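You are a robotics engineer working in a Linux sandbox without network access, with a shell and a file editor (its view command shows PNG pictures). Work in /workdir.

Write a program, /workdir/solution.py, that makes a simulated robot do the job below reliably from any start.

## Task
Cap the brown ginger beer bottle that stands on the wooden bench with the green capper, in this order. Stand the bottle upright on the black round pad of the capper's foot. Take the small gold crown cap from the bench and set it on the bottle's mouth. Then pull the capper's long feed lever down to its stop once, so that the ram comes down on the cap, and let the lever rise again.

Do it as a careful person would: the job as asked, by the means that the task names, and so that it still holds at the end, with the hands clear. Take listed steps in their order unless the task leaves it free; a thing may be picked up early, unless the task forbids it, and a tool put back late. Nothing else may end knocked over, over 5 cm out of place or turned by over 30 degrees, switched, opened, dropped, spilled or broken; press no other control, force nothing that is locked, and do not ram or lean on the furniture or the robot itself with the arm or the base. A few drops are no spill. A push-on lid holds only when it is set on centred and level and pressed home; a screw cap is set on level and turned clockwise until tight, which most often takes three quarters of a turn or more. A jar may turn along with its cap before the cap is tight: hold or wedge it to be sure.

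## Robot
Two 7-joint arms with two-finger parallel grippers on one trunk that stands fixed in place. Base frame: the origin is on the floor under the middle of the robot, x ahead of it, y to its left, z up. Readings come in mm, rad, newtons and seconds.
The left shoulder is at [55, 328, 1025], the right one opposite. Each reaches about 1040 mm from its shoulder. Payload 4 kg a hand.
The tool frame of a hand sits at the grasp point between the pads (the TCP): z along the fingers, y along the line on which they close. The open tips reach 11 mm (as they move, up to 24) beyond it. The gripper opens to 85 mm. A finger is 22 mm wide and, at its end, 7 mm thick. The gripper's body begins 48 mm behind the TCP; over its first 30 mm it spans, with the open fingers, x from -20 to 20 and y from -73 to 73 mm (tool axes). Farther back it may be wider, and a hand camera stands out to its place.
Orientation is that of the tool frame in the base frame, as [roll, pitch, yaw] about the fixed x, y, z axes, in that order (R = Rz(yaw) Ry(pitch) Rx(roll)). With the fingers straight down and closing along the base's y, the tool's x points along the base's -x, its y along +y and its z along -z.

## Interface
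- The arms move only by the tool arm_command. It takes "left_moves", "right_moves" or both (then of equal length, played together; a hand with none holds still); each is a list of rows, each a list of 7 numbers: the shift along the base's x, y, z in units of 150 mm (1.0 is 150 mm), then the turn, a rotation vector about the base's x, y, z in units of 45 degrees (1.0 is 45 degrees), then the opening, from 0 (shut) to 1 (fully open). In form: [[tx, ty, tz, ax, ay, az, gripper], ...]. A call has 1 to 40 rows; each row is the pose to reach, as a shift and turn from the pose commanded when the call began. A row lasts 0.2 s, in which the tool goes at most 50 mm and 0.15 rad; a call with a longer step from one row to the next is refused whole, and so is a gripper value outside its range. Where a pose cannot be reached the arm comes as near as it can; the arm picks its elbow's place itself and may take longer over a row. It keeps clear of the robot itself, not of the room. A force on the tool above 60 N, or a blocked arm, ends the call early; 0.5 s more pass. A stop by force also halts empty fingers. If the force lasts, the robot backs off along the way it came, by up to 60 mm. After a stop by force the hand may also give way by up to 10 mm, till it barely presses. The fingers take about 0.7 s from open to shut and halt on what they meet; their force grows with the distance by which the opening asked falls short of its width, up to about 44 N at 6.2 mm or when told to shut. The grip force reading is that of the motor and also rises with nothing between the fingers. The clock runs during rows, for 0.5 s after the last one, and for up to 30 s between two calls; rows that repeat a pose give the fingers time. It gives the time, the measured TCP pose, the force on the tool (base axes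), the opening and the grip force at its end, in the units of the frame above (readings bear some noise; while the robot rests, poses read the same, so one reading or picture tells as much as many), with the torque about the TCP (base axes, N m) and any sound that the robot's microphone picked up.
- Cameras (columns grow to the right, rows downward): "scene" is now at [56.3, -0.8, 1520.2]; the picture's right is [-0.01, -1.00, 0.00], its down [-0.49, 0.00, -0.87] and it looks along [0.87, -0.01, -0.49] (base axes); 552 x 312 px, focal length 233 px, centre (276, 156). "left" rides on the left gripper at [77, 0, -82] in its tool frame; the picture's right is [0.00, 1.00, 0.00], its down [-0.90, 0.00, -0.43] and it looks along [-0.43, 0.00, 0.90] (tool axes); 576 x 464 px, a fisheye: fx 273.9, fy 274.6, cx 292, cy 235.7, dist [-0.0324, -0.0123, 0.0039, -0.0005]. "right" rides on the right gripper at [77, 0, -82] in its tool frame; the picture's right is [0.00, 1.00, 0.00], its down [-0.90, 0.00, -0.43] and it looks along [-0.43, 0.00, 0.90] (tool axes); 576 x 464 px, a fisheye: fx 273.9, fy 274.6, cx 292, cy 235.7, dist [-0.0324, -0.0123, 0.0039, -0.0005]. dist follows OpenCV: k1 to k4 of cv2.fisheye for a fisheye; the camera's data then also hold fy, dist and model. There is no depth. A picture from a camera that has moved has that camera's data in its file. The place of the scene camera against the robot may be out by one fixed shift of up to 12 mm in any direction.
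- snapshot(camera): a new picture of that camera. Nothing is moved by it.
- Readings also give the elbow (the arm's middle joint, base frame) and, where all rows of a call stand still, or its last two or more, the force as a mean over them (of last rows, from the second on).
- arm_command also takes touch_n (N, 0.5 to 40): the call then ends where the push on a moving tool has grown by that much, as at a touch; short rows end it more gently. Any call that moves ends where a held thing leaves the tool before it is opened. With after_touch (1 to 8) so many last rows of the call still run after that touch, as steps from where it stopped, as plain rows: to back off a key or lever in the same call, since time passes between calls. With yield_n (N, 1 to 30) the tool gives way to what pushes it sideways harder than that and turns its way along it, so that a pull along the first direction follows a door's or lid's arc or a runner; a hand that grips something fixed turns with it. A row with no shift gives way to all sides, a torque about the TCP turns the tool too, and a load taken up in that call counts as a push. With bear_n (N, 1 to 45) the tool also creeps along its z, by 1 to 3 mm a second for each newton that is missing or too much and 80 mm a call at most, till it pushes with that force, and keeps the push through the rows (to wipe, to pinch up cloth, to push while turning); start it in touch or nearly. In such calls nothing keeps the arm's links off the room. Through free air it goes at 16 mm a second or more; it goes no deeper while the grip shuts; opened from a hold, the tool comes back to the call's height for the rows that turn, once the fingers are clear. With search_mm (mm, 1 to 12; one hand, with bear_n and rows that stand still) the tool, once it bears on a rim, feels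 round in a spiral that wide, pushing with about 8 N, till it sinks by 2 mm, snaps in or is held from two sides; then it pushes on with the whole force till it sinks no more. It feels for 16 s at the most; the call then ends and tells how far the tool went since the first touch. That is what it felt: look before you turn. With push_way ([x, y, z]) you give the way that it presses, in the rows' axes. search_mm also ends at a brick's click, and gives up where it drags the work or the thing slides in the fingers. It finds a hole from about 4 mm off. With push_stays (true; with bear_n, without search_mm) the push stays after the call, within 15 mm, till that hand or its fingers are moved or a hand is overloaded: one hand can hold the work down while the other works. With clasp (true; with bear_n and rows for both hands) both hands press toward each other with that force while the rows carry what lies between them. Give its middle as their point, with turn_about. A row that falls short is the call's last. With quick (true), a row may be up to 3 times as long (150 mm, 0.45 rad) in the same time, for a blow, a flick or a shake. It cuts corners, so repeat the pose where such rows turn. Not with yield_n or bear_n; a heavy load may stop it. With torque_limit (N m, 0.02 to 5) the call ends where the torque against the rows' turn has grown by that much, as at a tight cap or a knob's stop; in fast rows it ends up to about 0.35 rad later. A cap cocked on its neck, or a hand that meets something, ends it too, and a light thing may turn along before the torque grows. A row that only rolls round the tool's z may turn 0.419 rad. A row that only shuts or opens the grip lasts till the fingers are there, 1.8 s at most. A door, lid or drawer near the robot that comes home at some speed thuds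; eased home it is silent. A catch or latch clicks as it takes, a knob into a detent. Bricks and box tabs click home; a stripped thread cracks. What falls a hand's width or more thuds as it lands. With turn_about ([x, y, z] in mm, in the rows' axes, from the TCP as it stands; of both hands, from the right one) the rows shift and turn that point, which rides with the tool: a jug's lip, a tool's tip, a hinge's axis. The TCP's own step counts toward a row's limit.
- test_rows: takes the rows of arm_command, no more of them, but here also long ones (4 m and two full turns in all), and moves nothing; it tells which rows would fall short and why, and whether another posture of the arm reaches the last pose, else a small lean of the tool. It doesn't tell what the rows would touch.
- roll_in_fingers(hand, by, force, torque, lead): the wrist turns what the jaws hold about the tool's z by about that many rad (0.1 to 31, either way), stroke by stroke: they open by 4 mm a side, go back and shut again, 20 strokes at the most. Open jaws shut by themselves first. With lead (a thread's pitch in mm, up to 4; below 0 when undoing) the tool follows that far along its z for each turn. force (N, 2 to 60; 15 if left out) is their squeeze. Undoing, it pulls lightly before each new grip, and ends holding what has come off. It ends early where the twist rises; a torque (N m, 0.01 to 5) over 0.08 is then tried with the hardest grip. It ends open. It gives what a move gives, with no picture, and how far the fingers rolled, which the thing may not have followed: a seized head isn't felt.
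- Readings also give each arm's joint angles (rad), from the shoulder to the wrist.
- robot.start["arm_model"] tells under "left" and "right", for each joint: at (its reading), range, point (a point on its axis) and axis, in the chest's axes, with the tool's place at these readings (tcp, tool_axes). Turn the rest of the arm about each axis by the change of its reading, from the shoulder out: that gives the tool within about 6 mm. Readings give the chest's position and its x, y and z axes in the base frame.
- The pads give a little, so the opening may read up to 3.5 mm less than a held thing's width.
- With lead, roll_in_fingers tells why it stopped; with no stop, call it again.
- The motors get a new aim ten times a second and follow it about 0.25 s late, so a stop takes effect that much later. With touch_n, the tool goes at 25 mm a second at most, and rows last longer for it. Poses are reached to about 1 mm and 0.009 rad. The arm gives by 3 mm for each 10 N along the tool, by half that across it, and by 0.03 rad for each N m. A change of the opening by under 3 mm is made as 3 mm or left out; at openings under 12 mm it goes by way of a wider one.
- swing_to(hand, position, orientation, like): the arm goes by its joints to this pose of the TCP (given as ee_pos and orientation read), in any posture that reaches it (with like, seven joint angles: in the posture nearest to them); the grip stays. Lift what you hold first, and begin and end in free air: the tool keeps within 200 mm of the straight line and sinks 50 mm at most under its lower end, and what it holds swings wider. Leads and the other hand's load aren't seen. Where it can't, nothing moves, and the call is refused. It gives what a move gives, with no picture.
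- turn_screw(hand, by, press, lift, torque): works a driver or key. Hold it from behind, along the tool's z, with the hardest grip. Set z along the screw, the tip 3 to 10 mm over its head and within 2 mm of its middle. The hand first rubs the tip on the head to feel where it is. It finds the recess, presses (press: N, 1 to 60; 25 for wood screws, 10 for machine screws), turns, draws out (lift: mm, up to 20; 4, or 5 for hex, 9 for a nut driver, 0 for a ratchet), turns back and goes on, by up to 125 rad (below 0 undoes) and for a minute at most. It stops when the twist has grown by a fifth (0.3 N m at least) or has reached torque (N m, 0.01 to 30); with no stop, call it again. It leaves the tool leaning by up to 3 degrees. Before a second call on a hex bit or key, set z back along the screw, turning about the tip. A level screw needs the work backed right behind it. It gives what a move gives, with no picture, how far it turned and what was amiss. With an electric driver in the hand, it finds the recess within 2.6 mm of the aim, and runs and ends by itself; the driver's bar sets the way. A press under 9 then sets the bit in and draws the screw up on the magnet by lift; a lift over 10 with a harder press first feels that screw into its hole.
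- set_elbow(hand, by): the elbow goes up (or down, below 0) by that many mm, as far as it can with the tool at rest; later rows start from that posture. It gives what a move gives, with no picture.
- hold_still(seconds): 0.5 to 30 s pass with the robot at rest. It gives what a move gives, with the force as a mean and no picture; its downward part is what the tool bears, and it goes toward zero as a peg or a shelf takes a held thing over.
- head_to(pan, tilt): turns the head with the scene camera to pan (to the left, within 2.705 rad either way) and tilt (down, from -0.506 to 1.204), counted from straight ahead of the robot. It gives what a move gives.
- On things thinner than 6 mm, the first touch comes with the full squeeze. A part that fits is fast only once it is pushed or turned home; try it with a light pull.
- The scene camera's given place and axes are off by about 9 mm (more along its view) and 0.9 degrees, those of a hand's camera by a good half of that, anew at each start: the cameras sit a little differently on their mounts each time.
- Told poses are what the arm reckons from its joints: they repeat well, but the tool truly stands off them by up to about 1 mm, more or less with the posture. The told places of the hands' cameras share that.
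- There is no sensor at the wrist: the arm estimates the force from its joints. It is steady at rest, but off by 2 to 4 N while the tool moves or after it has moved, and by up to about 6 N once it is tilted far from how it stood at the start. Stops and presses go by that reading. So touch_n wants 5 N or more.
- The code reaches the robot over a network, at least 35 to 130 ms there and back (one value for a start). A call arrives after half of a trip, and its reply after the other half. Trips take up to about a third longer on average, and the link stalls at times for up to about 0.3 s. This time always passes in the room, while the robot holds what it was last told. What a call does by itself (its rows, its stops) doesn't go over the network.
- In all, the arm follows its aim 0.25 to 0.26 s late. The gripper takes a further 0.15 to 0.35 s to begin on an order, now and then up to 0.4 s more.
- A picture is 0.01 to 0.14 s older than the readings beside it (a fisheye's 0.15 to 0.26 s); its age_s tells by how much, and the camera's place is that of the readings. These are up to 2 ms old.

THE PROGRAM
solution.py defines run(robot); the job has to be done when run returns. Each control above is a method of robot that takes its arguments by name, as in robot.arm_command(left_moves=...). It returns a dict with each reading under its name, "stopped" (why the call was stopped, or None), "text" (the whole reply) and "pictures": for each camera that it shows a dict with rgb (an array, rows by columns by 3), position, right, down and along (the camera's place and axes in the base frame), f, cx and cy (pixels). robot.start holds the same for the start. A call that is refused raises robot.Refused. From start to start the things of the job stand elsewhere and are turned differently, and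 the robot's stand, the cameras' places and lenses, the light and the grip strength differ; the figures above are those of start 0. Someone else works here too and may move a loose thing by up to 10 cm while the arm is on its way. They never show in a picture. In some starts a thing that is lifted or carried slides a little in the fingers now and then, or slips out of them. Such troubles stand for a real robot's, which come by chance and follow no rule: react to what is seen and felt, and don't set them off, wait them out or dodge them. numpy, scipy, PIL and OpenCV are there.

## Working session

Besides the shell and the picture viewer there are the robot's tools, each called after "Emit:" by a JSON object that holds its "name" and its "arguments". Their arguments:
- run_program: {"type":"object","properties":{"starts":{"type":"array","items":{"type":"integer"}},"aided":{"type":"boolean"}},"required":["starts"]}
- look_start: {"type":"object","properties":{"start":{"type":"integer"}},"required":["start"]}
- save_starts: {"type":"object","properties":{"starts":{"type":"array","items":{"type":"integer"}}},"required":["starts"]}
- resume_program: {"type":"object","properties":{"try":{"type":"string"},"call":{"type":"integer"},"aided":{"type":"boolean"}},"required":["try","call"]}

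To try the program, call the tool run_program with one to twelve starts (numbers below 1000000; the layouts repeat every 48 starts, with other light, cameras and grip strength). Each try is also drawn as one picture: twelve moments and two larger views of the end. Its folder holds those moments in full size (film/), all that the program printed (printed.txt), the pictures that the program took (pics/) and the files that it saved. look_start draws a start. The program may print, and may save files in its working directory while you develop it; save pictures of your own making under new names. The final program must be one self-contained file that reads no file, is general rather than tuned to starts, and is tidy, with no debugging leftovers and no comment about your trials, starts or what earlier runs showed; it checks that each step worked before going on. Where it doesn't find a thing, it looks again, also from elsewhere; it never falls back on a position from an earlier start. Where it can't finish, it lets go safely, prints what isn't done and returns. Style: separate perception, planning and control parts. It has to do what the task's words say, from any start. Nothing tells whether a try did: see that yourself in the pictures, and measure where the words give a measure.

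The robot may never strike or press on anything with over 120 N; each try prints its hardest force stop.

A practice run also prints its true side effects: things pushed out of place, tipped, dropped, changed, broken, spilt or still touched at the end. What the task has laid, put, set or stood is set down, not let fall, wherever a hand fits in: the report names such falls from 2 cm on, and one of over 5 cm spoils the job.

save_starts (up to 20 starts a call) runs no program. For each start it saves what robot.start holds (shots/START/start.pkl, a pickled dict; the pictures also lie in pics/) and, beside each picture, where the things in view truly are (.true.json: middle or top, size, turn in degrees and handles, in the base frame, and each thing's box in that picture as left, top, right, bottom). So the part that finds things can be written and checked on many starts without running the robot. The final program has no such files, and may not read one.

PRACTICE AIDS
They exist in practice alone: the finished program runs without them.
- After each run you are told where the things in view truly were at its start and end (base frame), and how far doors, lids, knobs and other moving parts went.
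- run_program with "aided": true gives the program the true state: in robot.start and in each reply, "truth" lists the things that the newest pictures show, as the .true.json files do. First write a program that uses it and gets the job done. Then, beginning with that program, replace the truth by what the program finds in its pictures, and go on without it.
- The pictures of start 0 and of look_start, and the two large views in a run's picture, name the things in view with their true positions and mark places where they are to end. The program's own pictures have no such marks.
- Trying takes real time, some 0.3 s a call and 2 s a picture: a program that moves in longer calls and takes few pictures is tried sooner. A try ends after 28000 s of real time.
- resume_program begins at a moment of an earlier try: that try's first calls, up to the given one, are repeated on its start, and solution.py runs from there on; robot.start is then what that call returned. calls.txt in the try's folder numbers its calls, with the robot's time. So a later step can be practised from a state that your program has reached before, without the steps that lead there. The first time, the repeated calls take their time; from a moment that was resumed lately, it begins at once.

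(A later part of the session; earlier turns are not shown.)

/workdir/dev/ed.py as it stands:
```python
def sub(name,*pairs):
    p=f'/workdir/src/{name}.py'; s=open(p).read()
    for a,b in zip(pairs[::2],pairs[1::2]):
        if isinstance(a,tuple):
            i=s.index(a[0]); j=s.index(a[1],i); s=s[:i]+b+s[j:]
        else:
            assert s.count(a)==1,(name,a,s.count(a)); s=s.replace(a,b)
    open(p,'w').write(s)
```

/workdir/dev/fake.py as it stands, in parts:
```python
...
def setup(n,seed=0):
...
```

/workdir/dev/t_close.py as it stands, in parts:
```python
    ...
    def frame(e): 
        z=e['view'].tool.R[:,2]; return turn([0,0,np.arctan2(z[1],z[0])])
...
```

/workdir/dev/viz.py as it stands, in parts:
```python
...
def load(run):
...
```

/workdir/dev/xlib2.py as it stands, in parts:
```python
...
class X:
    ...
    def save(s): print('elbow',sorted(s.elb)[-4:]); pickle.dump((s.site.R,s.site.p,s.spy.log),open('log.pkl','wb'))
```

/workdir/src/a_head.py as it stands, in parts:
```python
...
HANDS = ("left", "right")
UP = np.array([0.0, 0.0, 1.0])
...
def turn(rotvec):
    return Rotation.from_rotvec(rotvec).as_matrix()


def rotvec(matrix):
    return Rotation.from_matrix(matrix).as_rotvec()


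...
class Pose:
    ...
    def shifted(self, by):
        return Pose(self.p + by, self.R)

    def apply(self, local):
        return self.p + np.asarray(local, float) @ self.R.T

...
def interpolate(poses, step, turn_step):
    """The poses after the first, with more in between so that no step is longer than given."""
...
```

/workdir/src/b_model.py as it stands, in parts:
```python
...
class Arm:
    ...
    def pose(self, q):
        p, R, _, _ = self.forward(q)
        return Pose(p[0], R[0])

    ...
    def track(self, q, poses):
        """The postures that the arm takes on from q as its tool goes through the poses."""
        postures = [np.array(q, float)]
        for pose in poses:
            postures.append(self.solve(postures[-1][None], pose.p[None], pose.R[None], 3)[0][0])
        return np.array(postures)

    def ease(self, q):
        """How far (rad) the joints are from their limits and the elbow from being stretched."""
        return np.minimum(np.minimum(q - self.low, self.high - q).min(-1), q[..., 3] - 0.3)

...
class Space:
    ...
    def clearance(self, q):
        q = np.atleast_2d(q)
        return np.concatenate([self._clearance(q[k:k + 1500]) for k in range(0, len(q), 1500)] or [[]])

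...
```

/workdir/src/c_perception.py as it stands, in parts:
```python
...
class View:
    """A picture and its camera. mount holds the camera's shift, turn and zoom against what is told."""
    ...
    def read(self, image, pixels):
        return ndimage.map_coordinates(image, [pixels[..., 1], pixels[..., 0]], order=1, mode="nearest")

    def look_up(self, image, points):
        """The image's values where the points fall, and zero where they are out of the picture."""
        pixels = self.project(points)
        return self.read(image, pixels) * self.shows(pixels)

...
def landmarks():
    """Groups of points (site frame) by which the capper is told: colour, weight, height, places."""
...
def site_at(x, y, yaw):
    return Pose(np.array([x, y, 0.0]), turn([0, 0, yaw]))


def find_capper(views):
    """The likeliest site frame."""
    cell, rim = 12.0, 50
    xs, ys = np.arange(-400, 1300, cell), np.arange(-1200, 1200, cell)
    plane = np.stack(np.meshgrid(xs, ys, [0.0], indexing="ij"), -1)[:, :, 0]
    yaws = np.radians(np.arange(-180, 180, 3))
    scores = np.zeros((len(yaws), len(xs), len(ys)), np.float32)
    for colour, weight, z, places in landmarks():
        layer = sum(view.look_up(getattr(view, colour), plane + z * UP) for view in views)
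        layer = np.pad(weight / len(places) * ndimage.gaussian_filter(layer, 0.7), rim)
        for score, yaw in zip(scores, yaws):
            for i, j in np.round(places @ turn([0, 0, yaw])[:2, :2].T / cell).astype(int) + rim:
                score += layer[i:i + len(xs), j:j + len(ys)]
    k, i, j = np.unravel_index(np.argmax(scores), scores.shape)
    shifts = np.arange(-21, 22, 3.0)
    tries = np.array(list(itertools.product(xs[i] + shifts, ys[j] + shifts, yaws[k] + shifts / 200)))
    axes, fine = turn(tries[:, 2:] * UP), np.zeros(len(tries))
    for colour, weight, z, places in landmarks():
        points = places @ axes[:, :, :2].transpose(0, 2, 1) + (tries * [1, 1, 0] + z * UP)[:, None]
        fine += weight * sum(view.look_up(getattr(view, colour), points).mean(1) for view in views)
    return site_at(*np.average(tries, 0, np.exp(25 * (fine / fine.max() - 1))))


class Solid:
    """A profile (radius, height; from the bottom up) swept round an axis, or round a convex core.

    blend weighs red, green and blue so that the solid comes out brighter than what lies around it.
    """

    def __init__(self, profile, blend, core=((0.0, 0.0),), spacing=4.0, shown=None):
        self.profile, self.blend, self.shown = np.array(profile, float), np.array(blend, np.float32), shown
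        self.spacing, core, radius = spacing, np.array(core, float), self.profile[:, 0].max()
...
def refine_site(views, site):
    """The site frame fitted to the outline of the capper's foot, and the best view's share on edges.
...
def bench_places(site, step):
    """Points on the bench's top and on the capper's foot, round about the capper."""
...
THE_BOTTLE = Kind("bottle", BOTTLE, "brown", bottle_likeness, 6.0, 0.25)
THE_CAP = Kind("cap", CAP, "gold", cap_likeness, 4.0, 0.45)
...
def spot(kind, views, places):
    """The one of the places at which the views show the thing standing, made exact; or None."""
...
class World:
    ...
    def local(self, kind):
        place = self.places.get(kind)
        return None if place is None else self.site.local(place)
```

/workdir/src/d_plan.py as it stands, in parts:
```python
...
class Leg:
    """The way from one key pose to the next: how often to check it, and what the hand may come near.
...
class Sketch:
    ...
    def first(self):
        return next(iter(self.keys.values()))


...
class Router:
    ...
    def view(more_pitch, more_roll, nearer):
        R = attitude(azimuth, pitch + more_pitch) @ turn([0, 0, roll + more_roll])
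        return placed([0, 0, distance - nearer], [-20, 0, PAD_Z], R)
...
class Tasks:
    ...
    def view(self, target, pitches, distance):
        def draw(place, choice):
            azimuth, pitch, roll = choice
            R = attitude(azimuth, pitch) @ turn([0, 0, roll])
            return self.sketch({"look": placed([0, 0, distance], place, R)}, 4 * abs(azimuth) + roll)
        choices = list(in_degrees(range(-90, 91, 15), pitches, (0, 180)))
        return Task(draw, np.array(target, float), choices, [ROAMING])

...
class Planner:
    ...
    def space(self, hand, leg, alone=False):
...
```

```bash
cd /workdir/runs/026_start203; ls; ls pics | head -30; head -14 calls.txt | cut -c1-200; python - <<'E'
from PIL import Image
import glob
fs=sorted(glob.glob('pics/*.png'))[:8]
W=Image.new('RGB',(576*3,464*3))
for i,f in enumerate(fs): W.paste(Image.open(f),(576*(i%3),464*(i//3)))
W.save('/tmp/m.png'); print(fs)
E
```

```text
calls.txt
film
film.png
log.pkl
pics
printed.txt
solution.py
000_left.json
000_left.png
000_right.json
000_right.png
000_scene.json
000_scene.png
002_scene.json
002_scene.png
004_scene.json
004_scene.png
006_scene.json
006_scene.png
008_scene.json
008_scene.png
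010_scene.json
010_scene.png
012_scene.json
012_scene.png
014_scene.json
014_scene.png
016_scene.json
016_scene.png
018_scene.json
018_scene.png
020_scene.json
020_scene.png
022_scene.json
022_scene.png
024_scene.json
024_scene.png
1 2.1 s head_to
2 2.3 s snapshot
3 4.1 s head_to
4 4.2 s snapshot
5 6.6 s head_to
6 6.7 s snapshot
7 9.6 s head_to
8 9.8 s snapshot
9 13.3 s head_to
10 13.4 s snapshot
11 16.0 s head_to
12 16.2 s snapshot
13 18.0 s head_to
14 18.1 s snapshot
['pics/000_left.png', 'pics/000_right.png', 'pics/000_scene.png', 'pics/002_scene.png', 'pics/004_scene.png', 'pics/006_scene.png', 'pics/008_scene.png', 'pics/010_scene.png']
```

View /tmp/m.png

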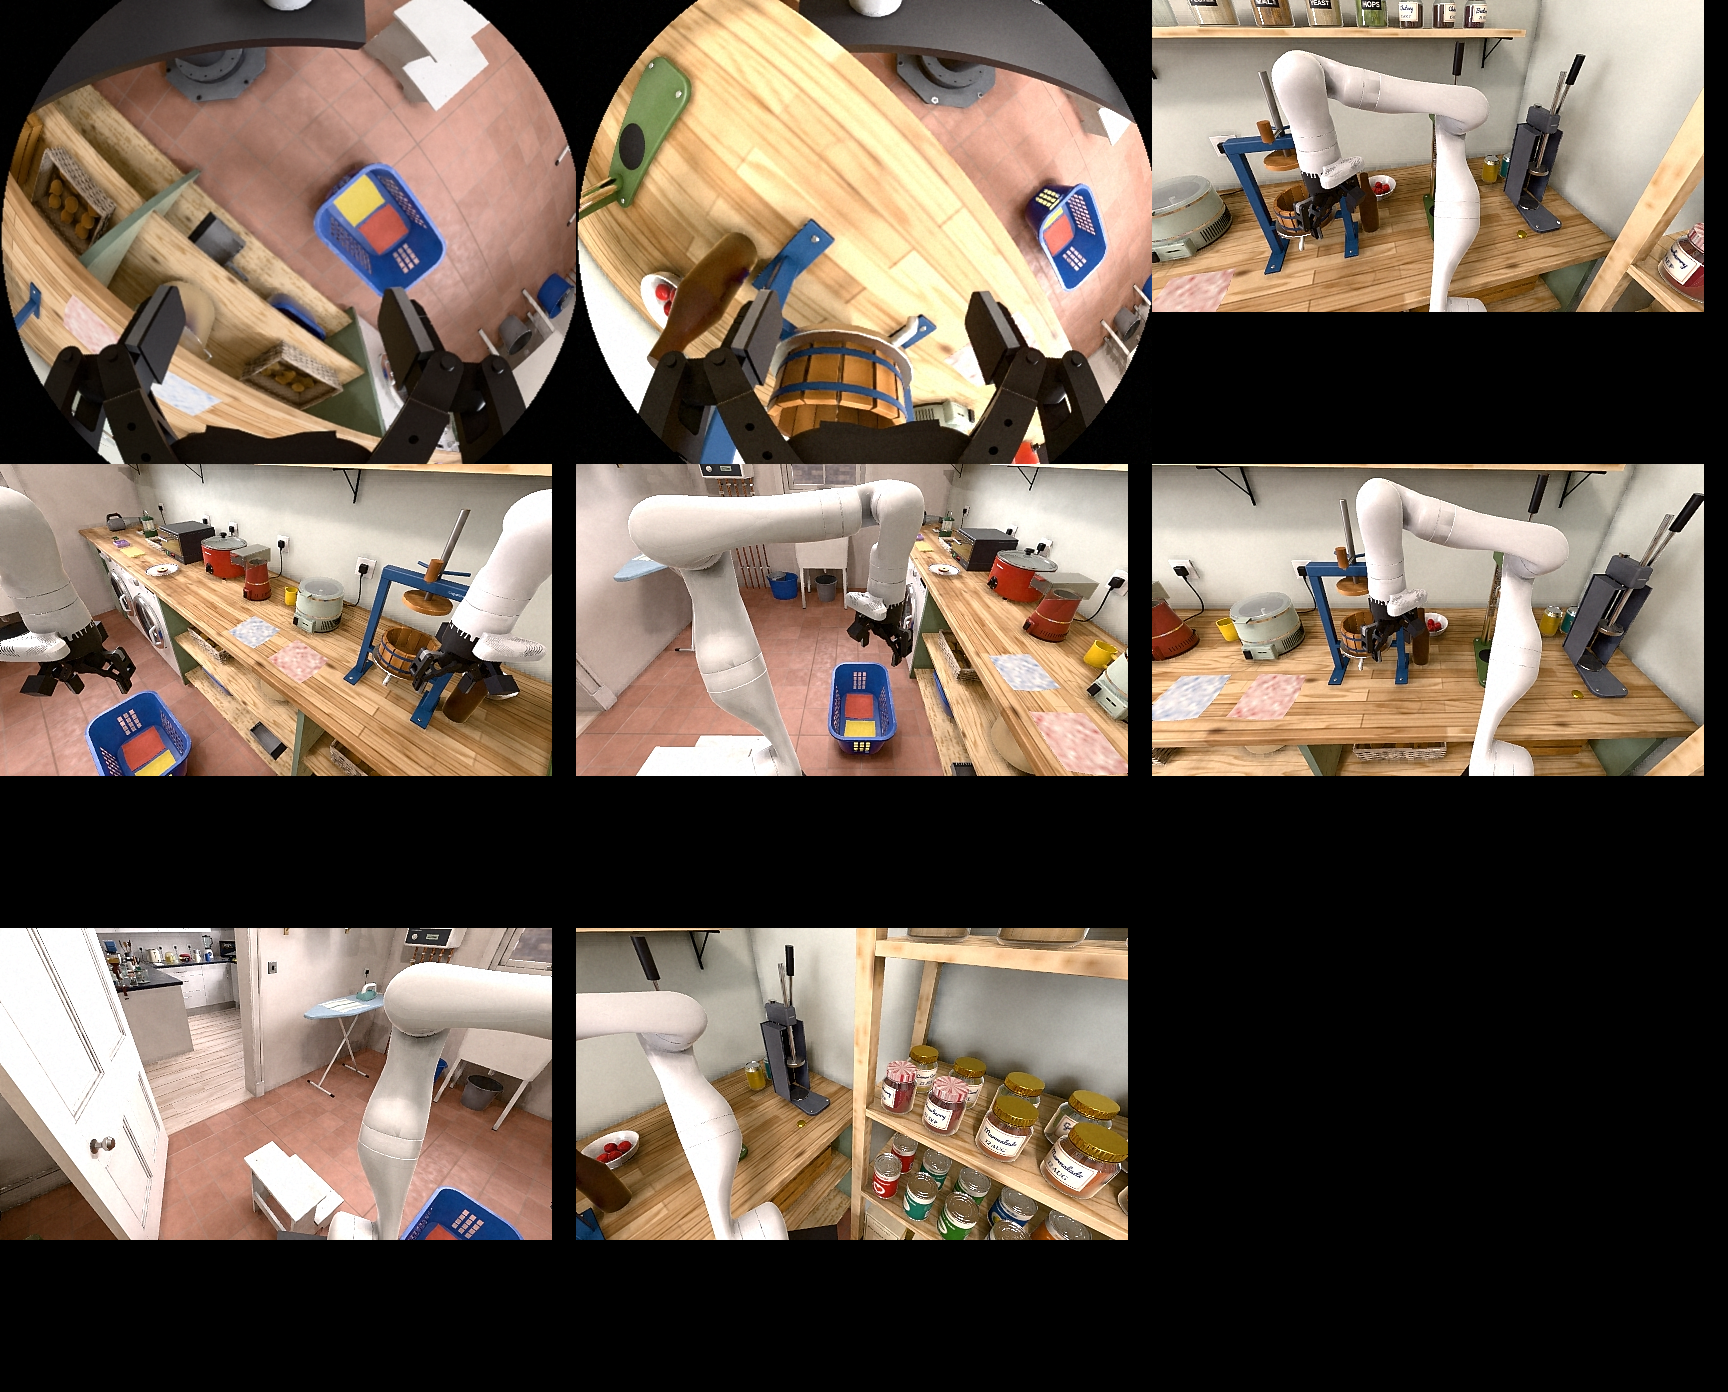

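```bash
cd /workdir/dev; cat data.py; cat t_site3.py; ls ../shots | wc -l; ls ../runs | wc -l; cat > t_203.py <<'E'
from data import *
Rw,o,log=pickle.load(open('/workdir/runs/026_start203/log.pkl','rb')); S=Pose(o,Rw)
for name,views in [('start',[View(p) for p in log[0][1]['pictures'].values()])]+[(i,[View(log[i][1]['pictures']['scene'])]) for i in (2,4,6,8,10)]:
    s=find_capper(views); print(name,'coarse',S.local(s.p),np.degrees(rotvec(s.R@S.R.T)))
    s,sh=refine_site(views,s); print('   fine',S.local(s.p),np.degrees(rotvec(s.R@S.R.T)),round(sh,2))
    views=[View(p) for p in log[0][1]['pictures'].values()]
    if name=='start': s,sh=refine_site(views,S); print('   from truth',S.local(s.p),np.degrees(rotvec(s.R@S.R.T)),round(sh,2))
E
OMP_NUM_THREADS=1 python -W ignore t_203.py
```

```text
import pickle,glob,os,sys,json
import numpy as np
sys.path.insert(0,'/workdir/dev')
exec(''.join(open(f'/workdir/src/{n}.py').read() for n in('a_head','b_model','c_perception') if os.path.exists(f'/workdir/src/{n}.py')),globals())
np.set_printoptions(precision=2,suppress=True,linewidth=170)
from viz import hcat,vcat
def runs(pat='01[01]_*'): return sorted(os.path.basename(os.path.dirname(p)) for p in glob.glob(f'/workdir/runs/{pat}/log.pkl'))
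def pics(run):
    """list of dicts: tag,name,pic,tool(Pose),truth(dict),reading ; true site"""
    Rw,o,log=pickle.load(open(f'/workdir/runs/{run}/log.pkl','rb')); out=[]; last=None; known={}
    for tag,r in log:
        if 'left_ee_pos' in r: last=r
        T={}
        for t in r.get('truth') or []: T.setdefault(t['name'],t)
        known={**known,**T}
        for n,c in r.get('pictures',{}).items():
            tool=None if n=='scene' else Pose(np.array(last[n+'_ee_pos']),Rotation.from_euler('xyz',last[n+'_orientation']).as_matrix())
            out.append(dict(tag=tag,name=n,pic=c,tool=tool,truth=known,seen=T,reading=last))
    return Pose(o,Rw),out
def foot_of(t): return np.array(t['centre'][:2]+[t['foot_top_z'][0]])
from data import *
np.set_printoptions(precision=1)
def cal(views,extra,site,fix=False):
    place=lambda x: site.carry(site_at(*x[7:10])); mount=lambda x:x[:7]
    s=[Sighting(v,FOOT,place,v.green,mount,10) for v in views+extra]+[Sighting(v,OPEN_FINGERS,lambda x,v=v:v.tool,None,mount,11) for v in views]+[Sighting(v,PAD,place,None,mount,12) for v in views]
    x,sh=fit(s,MOUNT_SPREAD+([1e-3,1e-3,1e-6] if fix else [15,15,0.05])+[0.3,0.3,0.3],(22,14,7,3,2.5)); return x,sh
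E=[]
for run in ['013_start32','013_start33','013_start21','019_start9','020_start117','020_start98','017_start10','017_start7','015_start49','015_start1','019_start3']:
    S,P=pics(run); sv=[p for p in P if 'survey' in p['tag']][:3]; h=sv[0]['name']
    V=[View(p['pic']) for p in sv]; post=[View(p['pic']) for p in P if p['tag'].startswith('snapshot:stand_bottle') and p['name']==h][:2]
    x,sh=cal(V,[],S); x2,sh2=cal(V,post,S); x3,sh3=cal(V,[],S,True)
    print(run[1:3]+'/'+run[9:],x[7:9],x2[7:9],np.round(sh2[3:5],2)*100,'mount',x[:3],x[3:7]*1000,'fixed',x3[:3],x3[3:7]*1000,x[10:],round(np.mean(sh),2),round(np.mean(sh3),2))
36
94
start coarse [141.14  49.3    0.  ] [ 0.    0.   18.35]
   fine [142.56  47.36   0.  ] [ 0.    0.   19.02] 0.12
   from truth [-3.45  3.25  0.  ] [ 0.    0.   -0.58] 1.0
2 coarse [-346.1  1272.61    0.  ] [ 0.    0.   76.75]
   fine [-350.28 1273.44    0.  ] [ 0.    0.   77.09] 0.07
4 coarse [-387.97 1253.52    0.  ] [ 0.    0.   74.77]
   fine [-384.93 1255.07    0.  ] [ 0.    0.   80.49] 0.2
6 coarse [ 3.89 22.25  0.  ] [ 0.    0.   -1.11]
   fine [ 3.43 15.95  0.  ] [0.  0.  0.7] 0.42
8 coarse [-739.79 1121.78    0.  ] [  0.     0.   168.43]
   fine [-739.23 1122.26    0.  ] [  0.     0.   168.52] 0.0
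10 coarse [-676.59 -254.59    0.  ] [  0.     0.   -56.17]
   fine [-673.59 -257.85    0.  ] [  0.     0.   -54.08] 0.08
```

Emit:
{"name": "save_starts", "arguments": {"starts": [251,299,347,395,443,491,539,587,635,683,241,289,252,300,253,301,261,309,242,243]}}

```text
shots/251: start.pkl, pics/000_scene.true.json, pics/000_right.true.json, pics/000_left.true.json
shots/299: start.pkl, pics/000_scene.true.json, pics/000_right.true.json, pics/000_left.true.json
shots/347: start.pkl, pics/000_scene.true.json, pics/000_right.true.json, pics/000_left.true.json
shots/395: start.pkl, pics/000_scene.true.json, pics/000_right.true.json, pics/000_left.true.json
shots/443: start.pkl, pics/000_scene.true.json, pics/000_right.true.json, pics/000_left.true.json
shots/491: start.pkl, pics/000_scene.true.json, pics/000_right.true.json, pics/000_left.true.json
shots/539: start.pkl, pics/000_scene.true.json, pics/000_right.true.json, pics/000_left.true.json
shots/587: start.pkl, pics/000_scene.true.json, pics/000_right.true.json, pics/000_left.true.json
shots/635: start.pkl, pics/000_scene.true.json, pics/000_right.true.json, pics/000_left.true.json
shots/683: start.pkl, pics/000_scene.true.json, pics/000_right.true.json, pics/000_left.true.json
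shots/241: start.pkl, pics/000_scene.true.json, pics/000_right.true.json, pics/000_left.true.json
shots/289: start.pkl, pics/000_scene.true.json, pics/000_right.true.json, pics/000_left.true.json
shots/252: start.pkl, pics/000_scene.true.json, pics/000_right.true.json, pics/000_left.true.json
shots/300: start.pkl, pics/000_scene.true.json, pics/000_right.true.json, pics/000_left.true.json
shots/253: start.pkl, pics/000_scene.true.json, pics/000_right.true.json, pics/000_left.true.json
shots/301: start.pkl, pics/000_scene.true.json, pics/000_right.true.json, pics/000_left.true.json
shots/261: start.pkl, pics/000_scene.true.json, pics/000_right.true.json, pics/000_left.true.json
shots/309: start.pkl, pics/000_scene.true.json, pics/000_right.true.json, pics/000_left.true.json
shots/242: start.pkl, pics/000_scene.true.json, pics/000_right.true.json, pics/000_left.true.json
shots/243: start.pkl, pics/000_scene.true.json, pics/000_right.true.json, pics/000_left.true.json
```

Emit:
{"name": "save_starts", "arguments": {"starts": [480,481,482,483,484,485,486,487,488,489,490,492,493,494,495,496,497,498,499,500]}}

```text
shots/480: start.pkl, pics/000_scene.true.json, pics/000_right.true.json, pics/000_left.true.json
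shots/481: start.pkl, pics/000_scene.true.json, pics/000_right.true.json, pics/000_left.true.json
shots/482: start.pkl, pics/000_scene.true.json, pics/000_right.true.json, pics/000_left.true.json
shots/483: start.pkl, pics/000_scene.true.json, pics/000_right.true.json, pics/000_left.true.json
shots/484: start.pkl, pics/000_scene.true.json, pics/000_right.true.json, pics/000_left.true.json
shots/485: start.pkl, pics/000_scene.true.json, pics/000_right.true.json, pics/000_left.true.json
shots/486: start.pkl, pics/000_scene.true.json, pics/000_right.true.json, pics/000_left.true.json
shots/487: start.pkl, pics/000_scene.true.json, pics/000_right.true.json, pics/000_left.true.json
shots/488: start.pkl, pics/000_scene.true.json, pics/000_right.true.json, pics/000_left.true.json
shots/489: start.pkl, pics/000_scene.true.json, pics/000_right.true.json, pics/000_left.true.json
shots/490: start.pkl, pics/000_scene.true.json, pics/000_right.true.json, pics/000_left.true.json
shots/492: start.pkl, pics/000_scene.true.json, pics/000_right.true.json, pics/000_left.true.json
shots/493: start.pkl, pics/000_scene.true.json, pics/000_right.true.json, pics/000_left.true.json
shots/494: start.pkl, pics/000_scene.true.json, pics/000_right.true.json, pics/000_left.true.json
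shots/495: start.pkl, pics/000_scene.true.json, pics/000_right.true.json, pics/000_left.true.json
shots/496: start.pkl, pics/000_scene.true.json, pics/000_right.true.json, pics/000_left.true.json
shots/497: start.pkl, pics/000_scene.true.json, pics/000_right.true.json, pics/000_left.true.json
shots/498: start.pkl, pics/000_scene.true.json, pics/000_right.true.json, pics/000_left.true.json
shots/499: start.pkl, pics/000_scene.true.json, pics/000_right.true.json, pics/000_left.true.json
shots/500: start.pkl, pics/000_scene.true.json, pics/000_right.true.json, pics/000_left.true.json
```

Emit:
{"name": "save_starts", "arguments": {"starts": [501,502,503,504,505,506,507,508,509,510,511,512,513,514,515,528,529,530,531,532]}}

```text
shots/501: start.pkl, pics/000_scene.true.json, pics/000_right.true.json, pics/000_left.true.json
shots/502: start.pkl, pics/000_scene.true.json, pics/000_right.true.json, pics/000_left.true.json
shots/503: start.pkl, pics/000_scene.true.json, pics/000_right.true.json, pics/000_left.true.json
shots/504: start.pkl, pics/000_scene.true.json, pics/000_right.true.json, pics/000_left.true.json
shots/505: start.pkl, pics/000_scene.true.json, pics/000_right.true.json, pics/000_left.true.json
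shots/506: start.pkl, pics/000_scene.true.json, pics/000_right.true.json, pics/000_left.true.json
shots/507: start.pkl, pics/000_scene.true.json, pics/000_right.true.json, pics/000_left.true.json
shots/508: start.pkl, pics/000_scene.true.json, pics/000_right.true.json, pics/000_left.true.json
shots/509: start.pkl, pics/000_scene.true.json, pics/000_right.true.json, pics/000_left.true.json
shots/510: start.pkl, pics/000_scene.true.json, pics/000_right.true.json, pics/000_left.true.json
shots/511: start.pkl, pics/000_scene.true.json, pics/000_right.true.json, pics/000_left.true.json
shots/512: start.pkl, pics/000_scene.true.json, pics/000_right.true.json, pics/000_left.true.json
shots/513: start.pkl, pics/000_scene.true.json, pics/000_right.true.json, pics/000_left.true.json
shots/514: start.pkl, pics/000_scene.true.json, pics/000_right.true.json, pics/000_left.true.json
shots/515: start.pkl, pics/000_scene.true.json, pics/000_right.true.json, pics/000_left.true.json
shots/528: start.pkl, pics/000_scene.true.json, pics/000_right.true.json, pics/000_left.true.json
shots/529: start.pkl, pics/000_scene.true.json, pics/000_right.true.json, pics/000_left.true.json
shots/530: start.pkl, pics/000_scene.true.json, pics/000_right.true.json, pics/000_left.true.json
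shots/531: start.pkl, pics/000_scene.true.json, pics/000_right.true.json, pics/000_left.true.json
shots/532: start.pkl, pics/000_scene.true.json, pics/000_right.true.json, pics/000_left.true.json
```

Emit:
{"name": "save_starts", "arguments": {"starts": [533,534,535,536,537,538,540,541,542,543,544,545,546,547,548,549,550,551,552,553]}}

```text
shots/533: start.pkl, pics/000_scene.true.json, pics/000_right.true.json, pics/000_left.true.json
shots/534: start.pkl, pics/000_scene.true.json, pics/000_right.true.json, pics/000_left.true.json
shots/535: start.pkl, pics/000_scene.true.json, pics/000_right.true.json, pics/000_left.true.json
shots/536: start.pkl, pics/000_scene.true.json, pics/000_right.true.json, pics/000_left.true.json
shots/537: start.pkl, pics/000_scene.true.json, pics/000_right.true.json, pics/000_left.true.json
shots/538: start.pkl, pics/000_scene.true.json, pics/000_right.true.json, pics/000_left.true.json
shots/540: start.pkl, pics/000_scene.true.json, pics/000_right.true.json, pics/000_left.true.json
shots/541: start.pkl, pics/000_scene.true.json, pics/000_right.true.json, pics/000_left.true.json
shots/542: start.pkl, pics/000_scene.true.json, pics/000_right.true.json, pics/000_left.true.json
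shots/543: start.pkl, pics/000_scene.true.json, pics/000_right.true.json, pics/000_left.true.json
shots/544: start.pkl, pics/000_scene.true.json, pics/000_right.true.json, pics/000_left.true.json
shots/545: start.pkl, pics/000_scene.true.json, pics/000_right.true.json, pics/000_left.true.json
shots/546: start.pkl, pics/000_scene.true.json, pics/000_right.true.json, pics/000_left.true.json
shots/547: start.pkl, pics/000_scene.true.json, pics/000_right.true.json, pics/000_left.true.json
shots/548: start.pkl, pics/000_scene.true.json, pics/000_right.true.json, pics/000_left.true.json
shots/549: start.pkl, pics/000_scene.true.json, pics/000_right.true.json, pics/000_left.true.json
shots/550: start.pkl, pics/000_scene.true.json, pics/000_right.true.json, pics/000_left.true.json
shots/551: start.pkl, pics/000_scene.true.json, pics/000_right.true.json, pics/000_left.true.json
shots/552: start.pkl, pics/000_scene.true.json, pics/000_right.true.json, pics/000_left.true.json
shots/553: start.pkl, pics/000_scene.true.json, pics/000_right.true.json, pics/000_left.true.json
```

Emit:
{"name": "save_starts", "arguments": {"starts": [554,555,556,557,558,559,560,561,562,563,731,779,827,875,923,971]}}

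```text
shots/554: start.pkl, pics/000_scene.true.json, pics/000_right.true.json, pics/000_left.true.json
shots/555: start.pkl, pics/000_scene.true.json, pics/000_right.true.json, pics/000_left.true.json
shots/556: start.pkl, pics/000_scene.true.json, pics/000_right.true.json, pics/000_left.true.json
shots/557: start.pkl, pics/000_scene.true.json, pics/000_right.true.json, pics/000_left.true.json
shots/558: start.pkl, pics/000_scene.true.json, pics/000_right.true.json, pics/000_left.true.json
shots/559: start.pkl, pics/000_scene.true.json, pics/000_right.true.json, pics/000_left.true.json
shots/560: start.pkl, pics/000_scene.true.json, pics/000_right.true.json, pics/000_left.true.json
shots/561: start.pkl, pics/000_scene.true.json, pics/000_right.true.json, pics/000_left.true.json
shots/562: start.pkl, pics/000_scene.true.json, pics/000_right.true.json, pics/000_left.true.json
shots/563: start.pkl, pics/000_scene.true.json, pics/000_right.true.json, pics/000_left.true.json
shots/731: start.pkl, pics/000_scene.true.json, pics/000_right.true.json, pics/000_left.true.json
shots/779: start.pkl, pics/000_scene.true.json, pics/000_right.true.json, pics/000_left.true.json
shots/827: start.pkl, pics/000_scene.true.json, pics/000_right.true.json, pics/000_left.true.json
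shots/875: start.pkl, pics/000_scene.true.json, pics/000_right.true.json, pics/000_left.true.json
shots/923: start.pkl, pics/000_scene.true.json, pics/000_right.true.json, pics/000_left.true.json
shots/971: start.pkl, pics/000_scene.true.json, pics/000_right.true.json, pics/000_left.true.json
```

```bash
cd /workdir/dev; cat > starts.py <<'E'
from data import *
def all_starts():
    out={}
    for d in glob.glob('/workdir/shots/*'):
        n=int(os.path.basename(d)); K={}
        for f in glob.glob(d+'/pics/*.true.json'):
            j=json.load(open(f))
            for t in j['things'] if isinstance(j,dict) else j: K.setdefault(t['name'],t)
        out[n]=(d+'/start.pkl',K)
    lay={}
    for n,(p,K) in out.items():
        for k,t in K.items(): lay.setdefault(n%48,{}).setdefault(k,t)
    for p in glob.glob('/workdir/runs/*/log.pkl'):
        n=int(p.split('start')[1].split('/')[0].split('_')[0])
        if n not in out: out[n]=(p,None)
    return {n:(p,lay[n%48]) for n,(p,_) in sorted(out.items())}
def load(p):
    d=pickle.load(open(p,'rb'))
    return d if isinstance(d,dict) else d[2][0][1]
def true_site(K):
    f=K['bottle capper foot']; return site_at(*f['top'][:2],np.radians(f['yaw']+90))
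E
cat > t_start.py <<'E'
from starts import *
import time
A=all_starts(); ns=list(A)[int(sys.argv[1])::2]
for n in ns:
    p,K=A[n]; st=load(p)
    if st.get('time_s',0)>0 or len(st['pictures'])<3: continue
    S=true_site(K); views=[View(q) for q in st['pictures'].values()]; t=time.time()
    c=find_capper(views); s,sh=refine_site(views,c)
    e=S.local(s.p)[:2]; ya=np.degrees(rotvec(s.R@S.R.T))[2]; r=[]
    for kind,name in((THE_BOTTLE,'ginger beer bottle'),(THE_CAP,'crown cap')):
        f=spot(kind,views,bench_places(s,kind.step)); r.append(-1 if f is None else round(np.linalg.norm((f-K[name]['centre'])[:2])))
    print(n%48,n,'coarse',round(np.linalg.norm(S.local(c.p))),'fine',round(np.linalg.norm(e)),round(ya,1),'share',round(sh,2),'things',*r,f'{time.time()-t:.1f}s',flush=True)
E
export OMP_NUM_THREADS=1; python -W ignore t_start.py 0 > /tmp/s0.txt 2>&1 & python -W ignore t_start.py 1 > /tmp/s1.txt 2>&1; wait; cat /tmp/s0.txt /tmp/s1.txt | sort -n > /tmp/s.txt; wc -l /tmp/s.txt; awk '$6>12 || $9<0.7 || $11<0 || $11>20 || $12>20 || $7>2 || $7<-2' /tmp/s.txt; echo; awk '$12<0{print $1}' /tmp/s.txt | uniq -c | tr '\n' ' '
```

```text
179 /tmp/s.txt
1 193 coarse 4 fine 2 0.2 share 0.99 things 3 623 0.8s
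11 203 coarse 149 fine 150 19.0 share 0.12 things 2 -1 0.7s
11 251 coarse 10 fine 3 -0.6 share 0.98 things -1 11 0.9s
11 347 coarse 16 fine 2 -0.5 share 0.98 things 25 24 0.7s
11 443 coarse 14 fine 7 -0.1 share 1.0 things 7 31 0.8s
11 491 coarse 4 fine 5 0.6 share 1.0 things 7 29 0.8s
11 779 coarse 13 fine 8 0.9 share 1.0 things 6 26 0.7s
11 827 coarse 14 fine 7 -0.1 share 1.0 things 54 10 0.9s
11 875 coarse 12 fine 5 -1.2 share 1.0 things -1 23 0.8s
11 971 coarse 4 fine 4 0.4 share 1.0 things 2 29 0.8s
17 545 coarse 16 fine 16 -0.2 share 0.99 things 15 13 0.9s
26 26 coarse 16 fine 16 -0.5 share 0.91 things 4 17 0.8s

      2 1       1 11 
```

```bash
cd /workdir/dev; python - <<'E'
import sys; sys.path.insert(0,'/workdir/dev')
from ed import sub
sub('c_perception',
'''def find_capper(views):
    """The likeliest site frame."""''','''def site_guesses(views, count=6):
    """The likeliest site frames, best first."""''',
("    k, i, j = np.unravel_index(np.argmax(scores), scores.shape)\n","class Solid:"),
'''    for _ in range(count):
        k, i, j = np.unravel_index(np.argmax(scores), scores.shape)
        scores[:, max(i - 4, 0):i + 5, max(j - 4, 0):j + 5] = -np.inf
        yield sharpen_guess(views, xs[i], ys[j], yaws[k])


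def sharpen_guess(views, x, y, yaw):
    shifts = np.arange(-21, 22, 3.0)
    tries = np.array(list(itertools.product(x + shifts, y + shifts, yaw + shifts / 200)))
    axes, scores = turn(tries[:, 2:] * UP), np.zeros(len(tries))
    for colour, weight, z, places in landmarks():
        points = places @ axes[:, :, :2].transpose(0, 2, 1) + (tries * [1, 1, 0] + z * UP)[:, None]
        scores += weight * sum(view.look_up(getattr(view, colour), points).mean(1) for view in views)
    return site_at(*np.average(tries, 0, np.exp(25 * (scores - scores.max()) / max(scores.max(), 0.1))))


''')
E
cat > t_203.py <<'E'
from starts import *
A=all_starts()
def blue(views,s): return max(np.mean([v.look_up(v.blue,s.apply(np.c_[p,np.full(len(p),z)])).mean() for c,w,z,p in landmarks() if c=='blue']) for v in views)
def show(name,views,S,count=4):
    out=[]
    for g in site_guesses(views,count):
        b=blue(views,g); s,sh=refine_site(views,g); out.append(f'{np.linalg.norm(S.local(g.p)):.0f}/{np.degrees(rotvec(g.R@S.R.T))[2]:.0f} b{b:.2f} sh{sh:.2f}')
    print(name,' | '.join(out))
if __name__=='__main__':
  Rw,o,log=pickle.load(open('/workdir/runs/026_start203/log.pkl','rb')); S=Pose(o,Rw)
  show('start',[View(p) for p in log[0][1]['pictures'].values()],S)
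  show('all scene',[View(log[i][1]['pictures']['scene']) for i in (0,2,4,6,8,10)],S)
  for i in (0,2,6): show(i,[View(log[i][1]['pictures']['scene'])],S)
  for n in A:
    if n%48==11: show(n,[View(load(A[n][0])['pictures']['scene'])],true_site(A[n][1]),3)
E
OMP_NUM_THREADS=1 python -W ignore t_203.py
```

```text
start 149/18 b0.67 sh0.12 | 12/1 b0.65 sh1.00 | 182/23 b0.67 sh0.11 | 126/37 b0.31 sh0.16
all scene 15/2 b0.71 sh0.42 | 131/19 b0.67 sh0.08 | 181/24 b0.61 sh0.13 | 831/-174 b0.70 sh0.00
0 145/17 b0.69 sh0.05 | 21/-1 b0.62 sh0.34 | 186/23 b0.68 sh0.04 | 50/3 b0.61 sh0.38
2 1319/77 b0.00 sh0.07 | 34/7 b0.74 sh0.00 | 823/166 b0.74 sh0.00 | 828/-178 b0.71 sh0.00
6 23/-1 b0.62 sh0.42 | 128/16 b0.66 sh0.08 | 180/22 b0.65 sh0.14 | 124/39 b0.32 sh0.08
11 130/16 b0.74 sh0.06 | 20/-0 b0.72 sh0.25 | 797/119 b0.67 sh0.00
107 403/110 b0.00 sh0.14 | 361/-2 b0.13 sh0.16 | 800/161 b0.51 sh0.00
203 145/17 b0.69 sh0.05 | 21/-1 b0.62 sh0.34 | 186/23 b0.68 sh0.04
251 122/17 b0.70 sh0.06 | 16/0 b0.68 sh0.41 | 160/23 b0.69 sh0.04
299 363/-6 b0.13 sh0.10 | 485/-101 b0.01 sh0.21 | 345/57 b0.00 sh0.05
347 359/-3 b0.13 sh0.10 | 29/3 b0.49 sh0.00 | 848/-178 b0.47 sh0.00
395 139/16 b0.70 sh0.10 | 7/0 b0.65 sh0.29 | 178/21 b0.68 sh0.00
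443 690/118 b0.66 sh0.00 | 393/-6 b0.13 sh0.15 | 563/-61 b0.66 sh0.00
491 134/17 b0.68 sh0.04 | 11/-1 b0.62 sh0.40 | 179/24 b0.66 sh0.07
539 8/2 b0.64 sh0.00 | 113/16 b0.57 sh0.00 | 711/120 b0.65 sh0.00
587 136/15 b0.37 sh0.02 | 132/43 b0.25 sh0.01 | 377/-6 b0.13 sh0.13
635 119/16 b0.74 sh0.09 | 28/-0 b0.69 sh0.30 | 378/-5 b0.13 sh0.16
683 128/17 b0.70 sh0.03 | 4/0 b0.63 sh0.38 | 169/22 b0.70 sh0.03
731 375/-4 b0.13 sh0.13 | 501/-101 b0.04 sh0.24 | 415/111 b0.00 sh0.11
779 129/15 b0.70 sh0.05 | 31/-2 b0.68 sh0.38 | 171/21 b0.70 sh0.05
827 143/16 b0.70 sh0.06 | 7/0 b0.67 sh0.26 | 721/119 b0.65 sh0.00
875 135/16 b0.70 sh0.04 | 25/-1 b0.70 sh0.37 | 113/38 b0.31 sh0.10
923 134/16 b0.67 sh0.08 | 14/-1 b0.59 sh0.35 | 718/118 b0.64 sh0.00
971 113/18 b0.70 sh0.07 | 28/-0 b0.63 sh0.42 | 150/23 b0.70 sh0.16
```

```bash
cd /workdir/dev; sed -i 's/^find_capper=lambda v:T\[.site.\];/site_guesses=lambda v:[T["site"]];/' fake.py; cat > t_peek.py <<'E'
import sys
exec(open('fake.py').read().split("if __name__")[0])
res={}
for n in range(36):
    job=setup(n,0); job.world.site=T['site']; job.world.places={k:T[k] for k in(THE_BOTTLE,THE_CAP)}; P=job.planner
    for h in HANDS:
        arm=P.arms[h]; q=P.posture_of(h); p0=arm.pose(q); sp=P.space(h,Leg(0,85.)); s=1 if h=='left' else -1
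        res.setdefault('start',[]).append(sp.clearance(q)[0])
        for name,by in {'up':[0,0,100],'up150':[0,0,150],'upback':[-60,0,100],'upin':[-50,-50*s,100],'upin2':[-80,-80*s,80]}.items():
            p1=p0.shifted(np.array(by,float)); way=[p0,p1,Pose(p1.p,p1.R@turn([0,0,1.])),Pose(p1.p,p1.R@turn([0,0,-1.]))]
            Q=arm.track(q,interpolate(way,15,0.1)); res.setdefault(name,[]).append(sp.clearance(Q).min()); res.setdefault(name+'ease',[]).append(100*arm.ease(Q).min())
for k,v in res.items(): print(k,np.sort(v)[:10])
E
OMP_NUM_THREADS=1 python -W ignore t_peek.py
```

```text
start [-33.  -2.   4.   6.  10.  10.  10.  11.  11.  11.]
up [-56. -28. -28. -28. -28. -27. -27. -27. -27. -27.]
upease [-86. -86. -86. -65. -43. -43. -43. -43. -43. -40.]
up150 [-42. -38. -38. -38. -38. -38. -38. -38. -38. -38.]
up150ease [-85. -85. -85. -79. -66. -66. -66. -66. -66. -66.]
upback [-33. -10.  -2.   2.   2.   2.   2.   2.   2.   2.]
upbackease [-80. -80. -80. -57. -33. -33. -33. -33. -33. -29.]
upin [-33.  -2.   4.   6.  10.  10.  10.  11.  11.  11.]
upinease [-65. -65. -65. -46. -44. -44. -44. -44. -44. -39.]
upin2 [-33.  -3.  -3.  -3.  -3.  -3.  -3.  -3.  -3.  -3.]
upin2ease [-52. -52. -52. -40. -39. -39. -39. -39. -35. -35.]
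```

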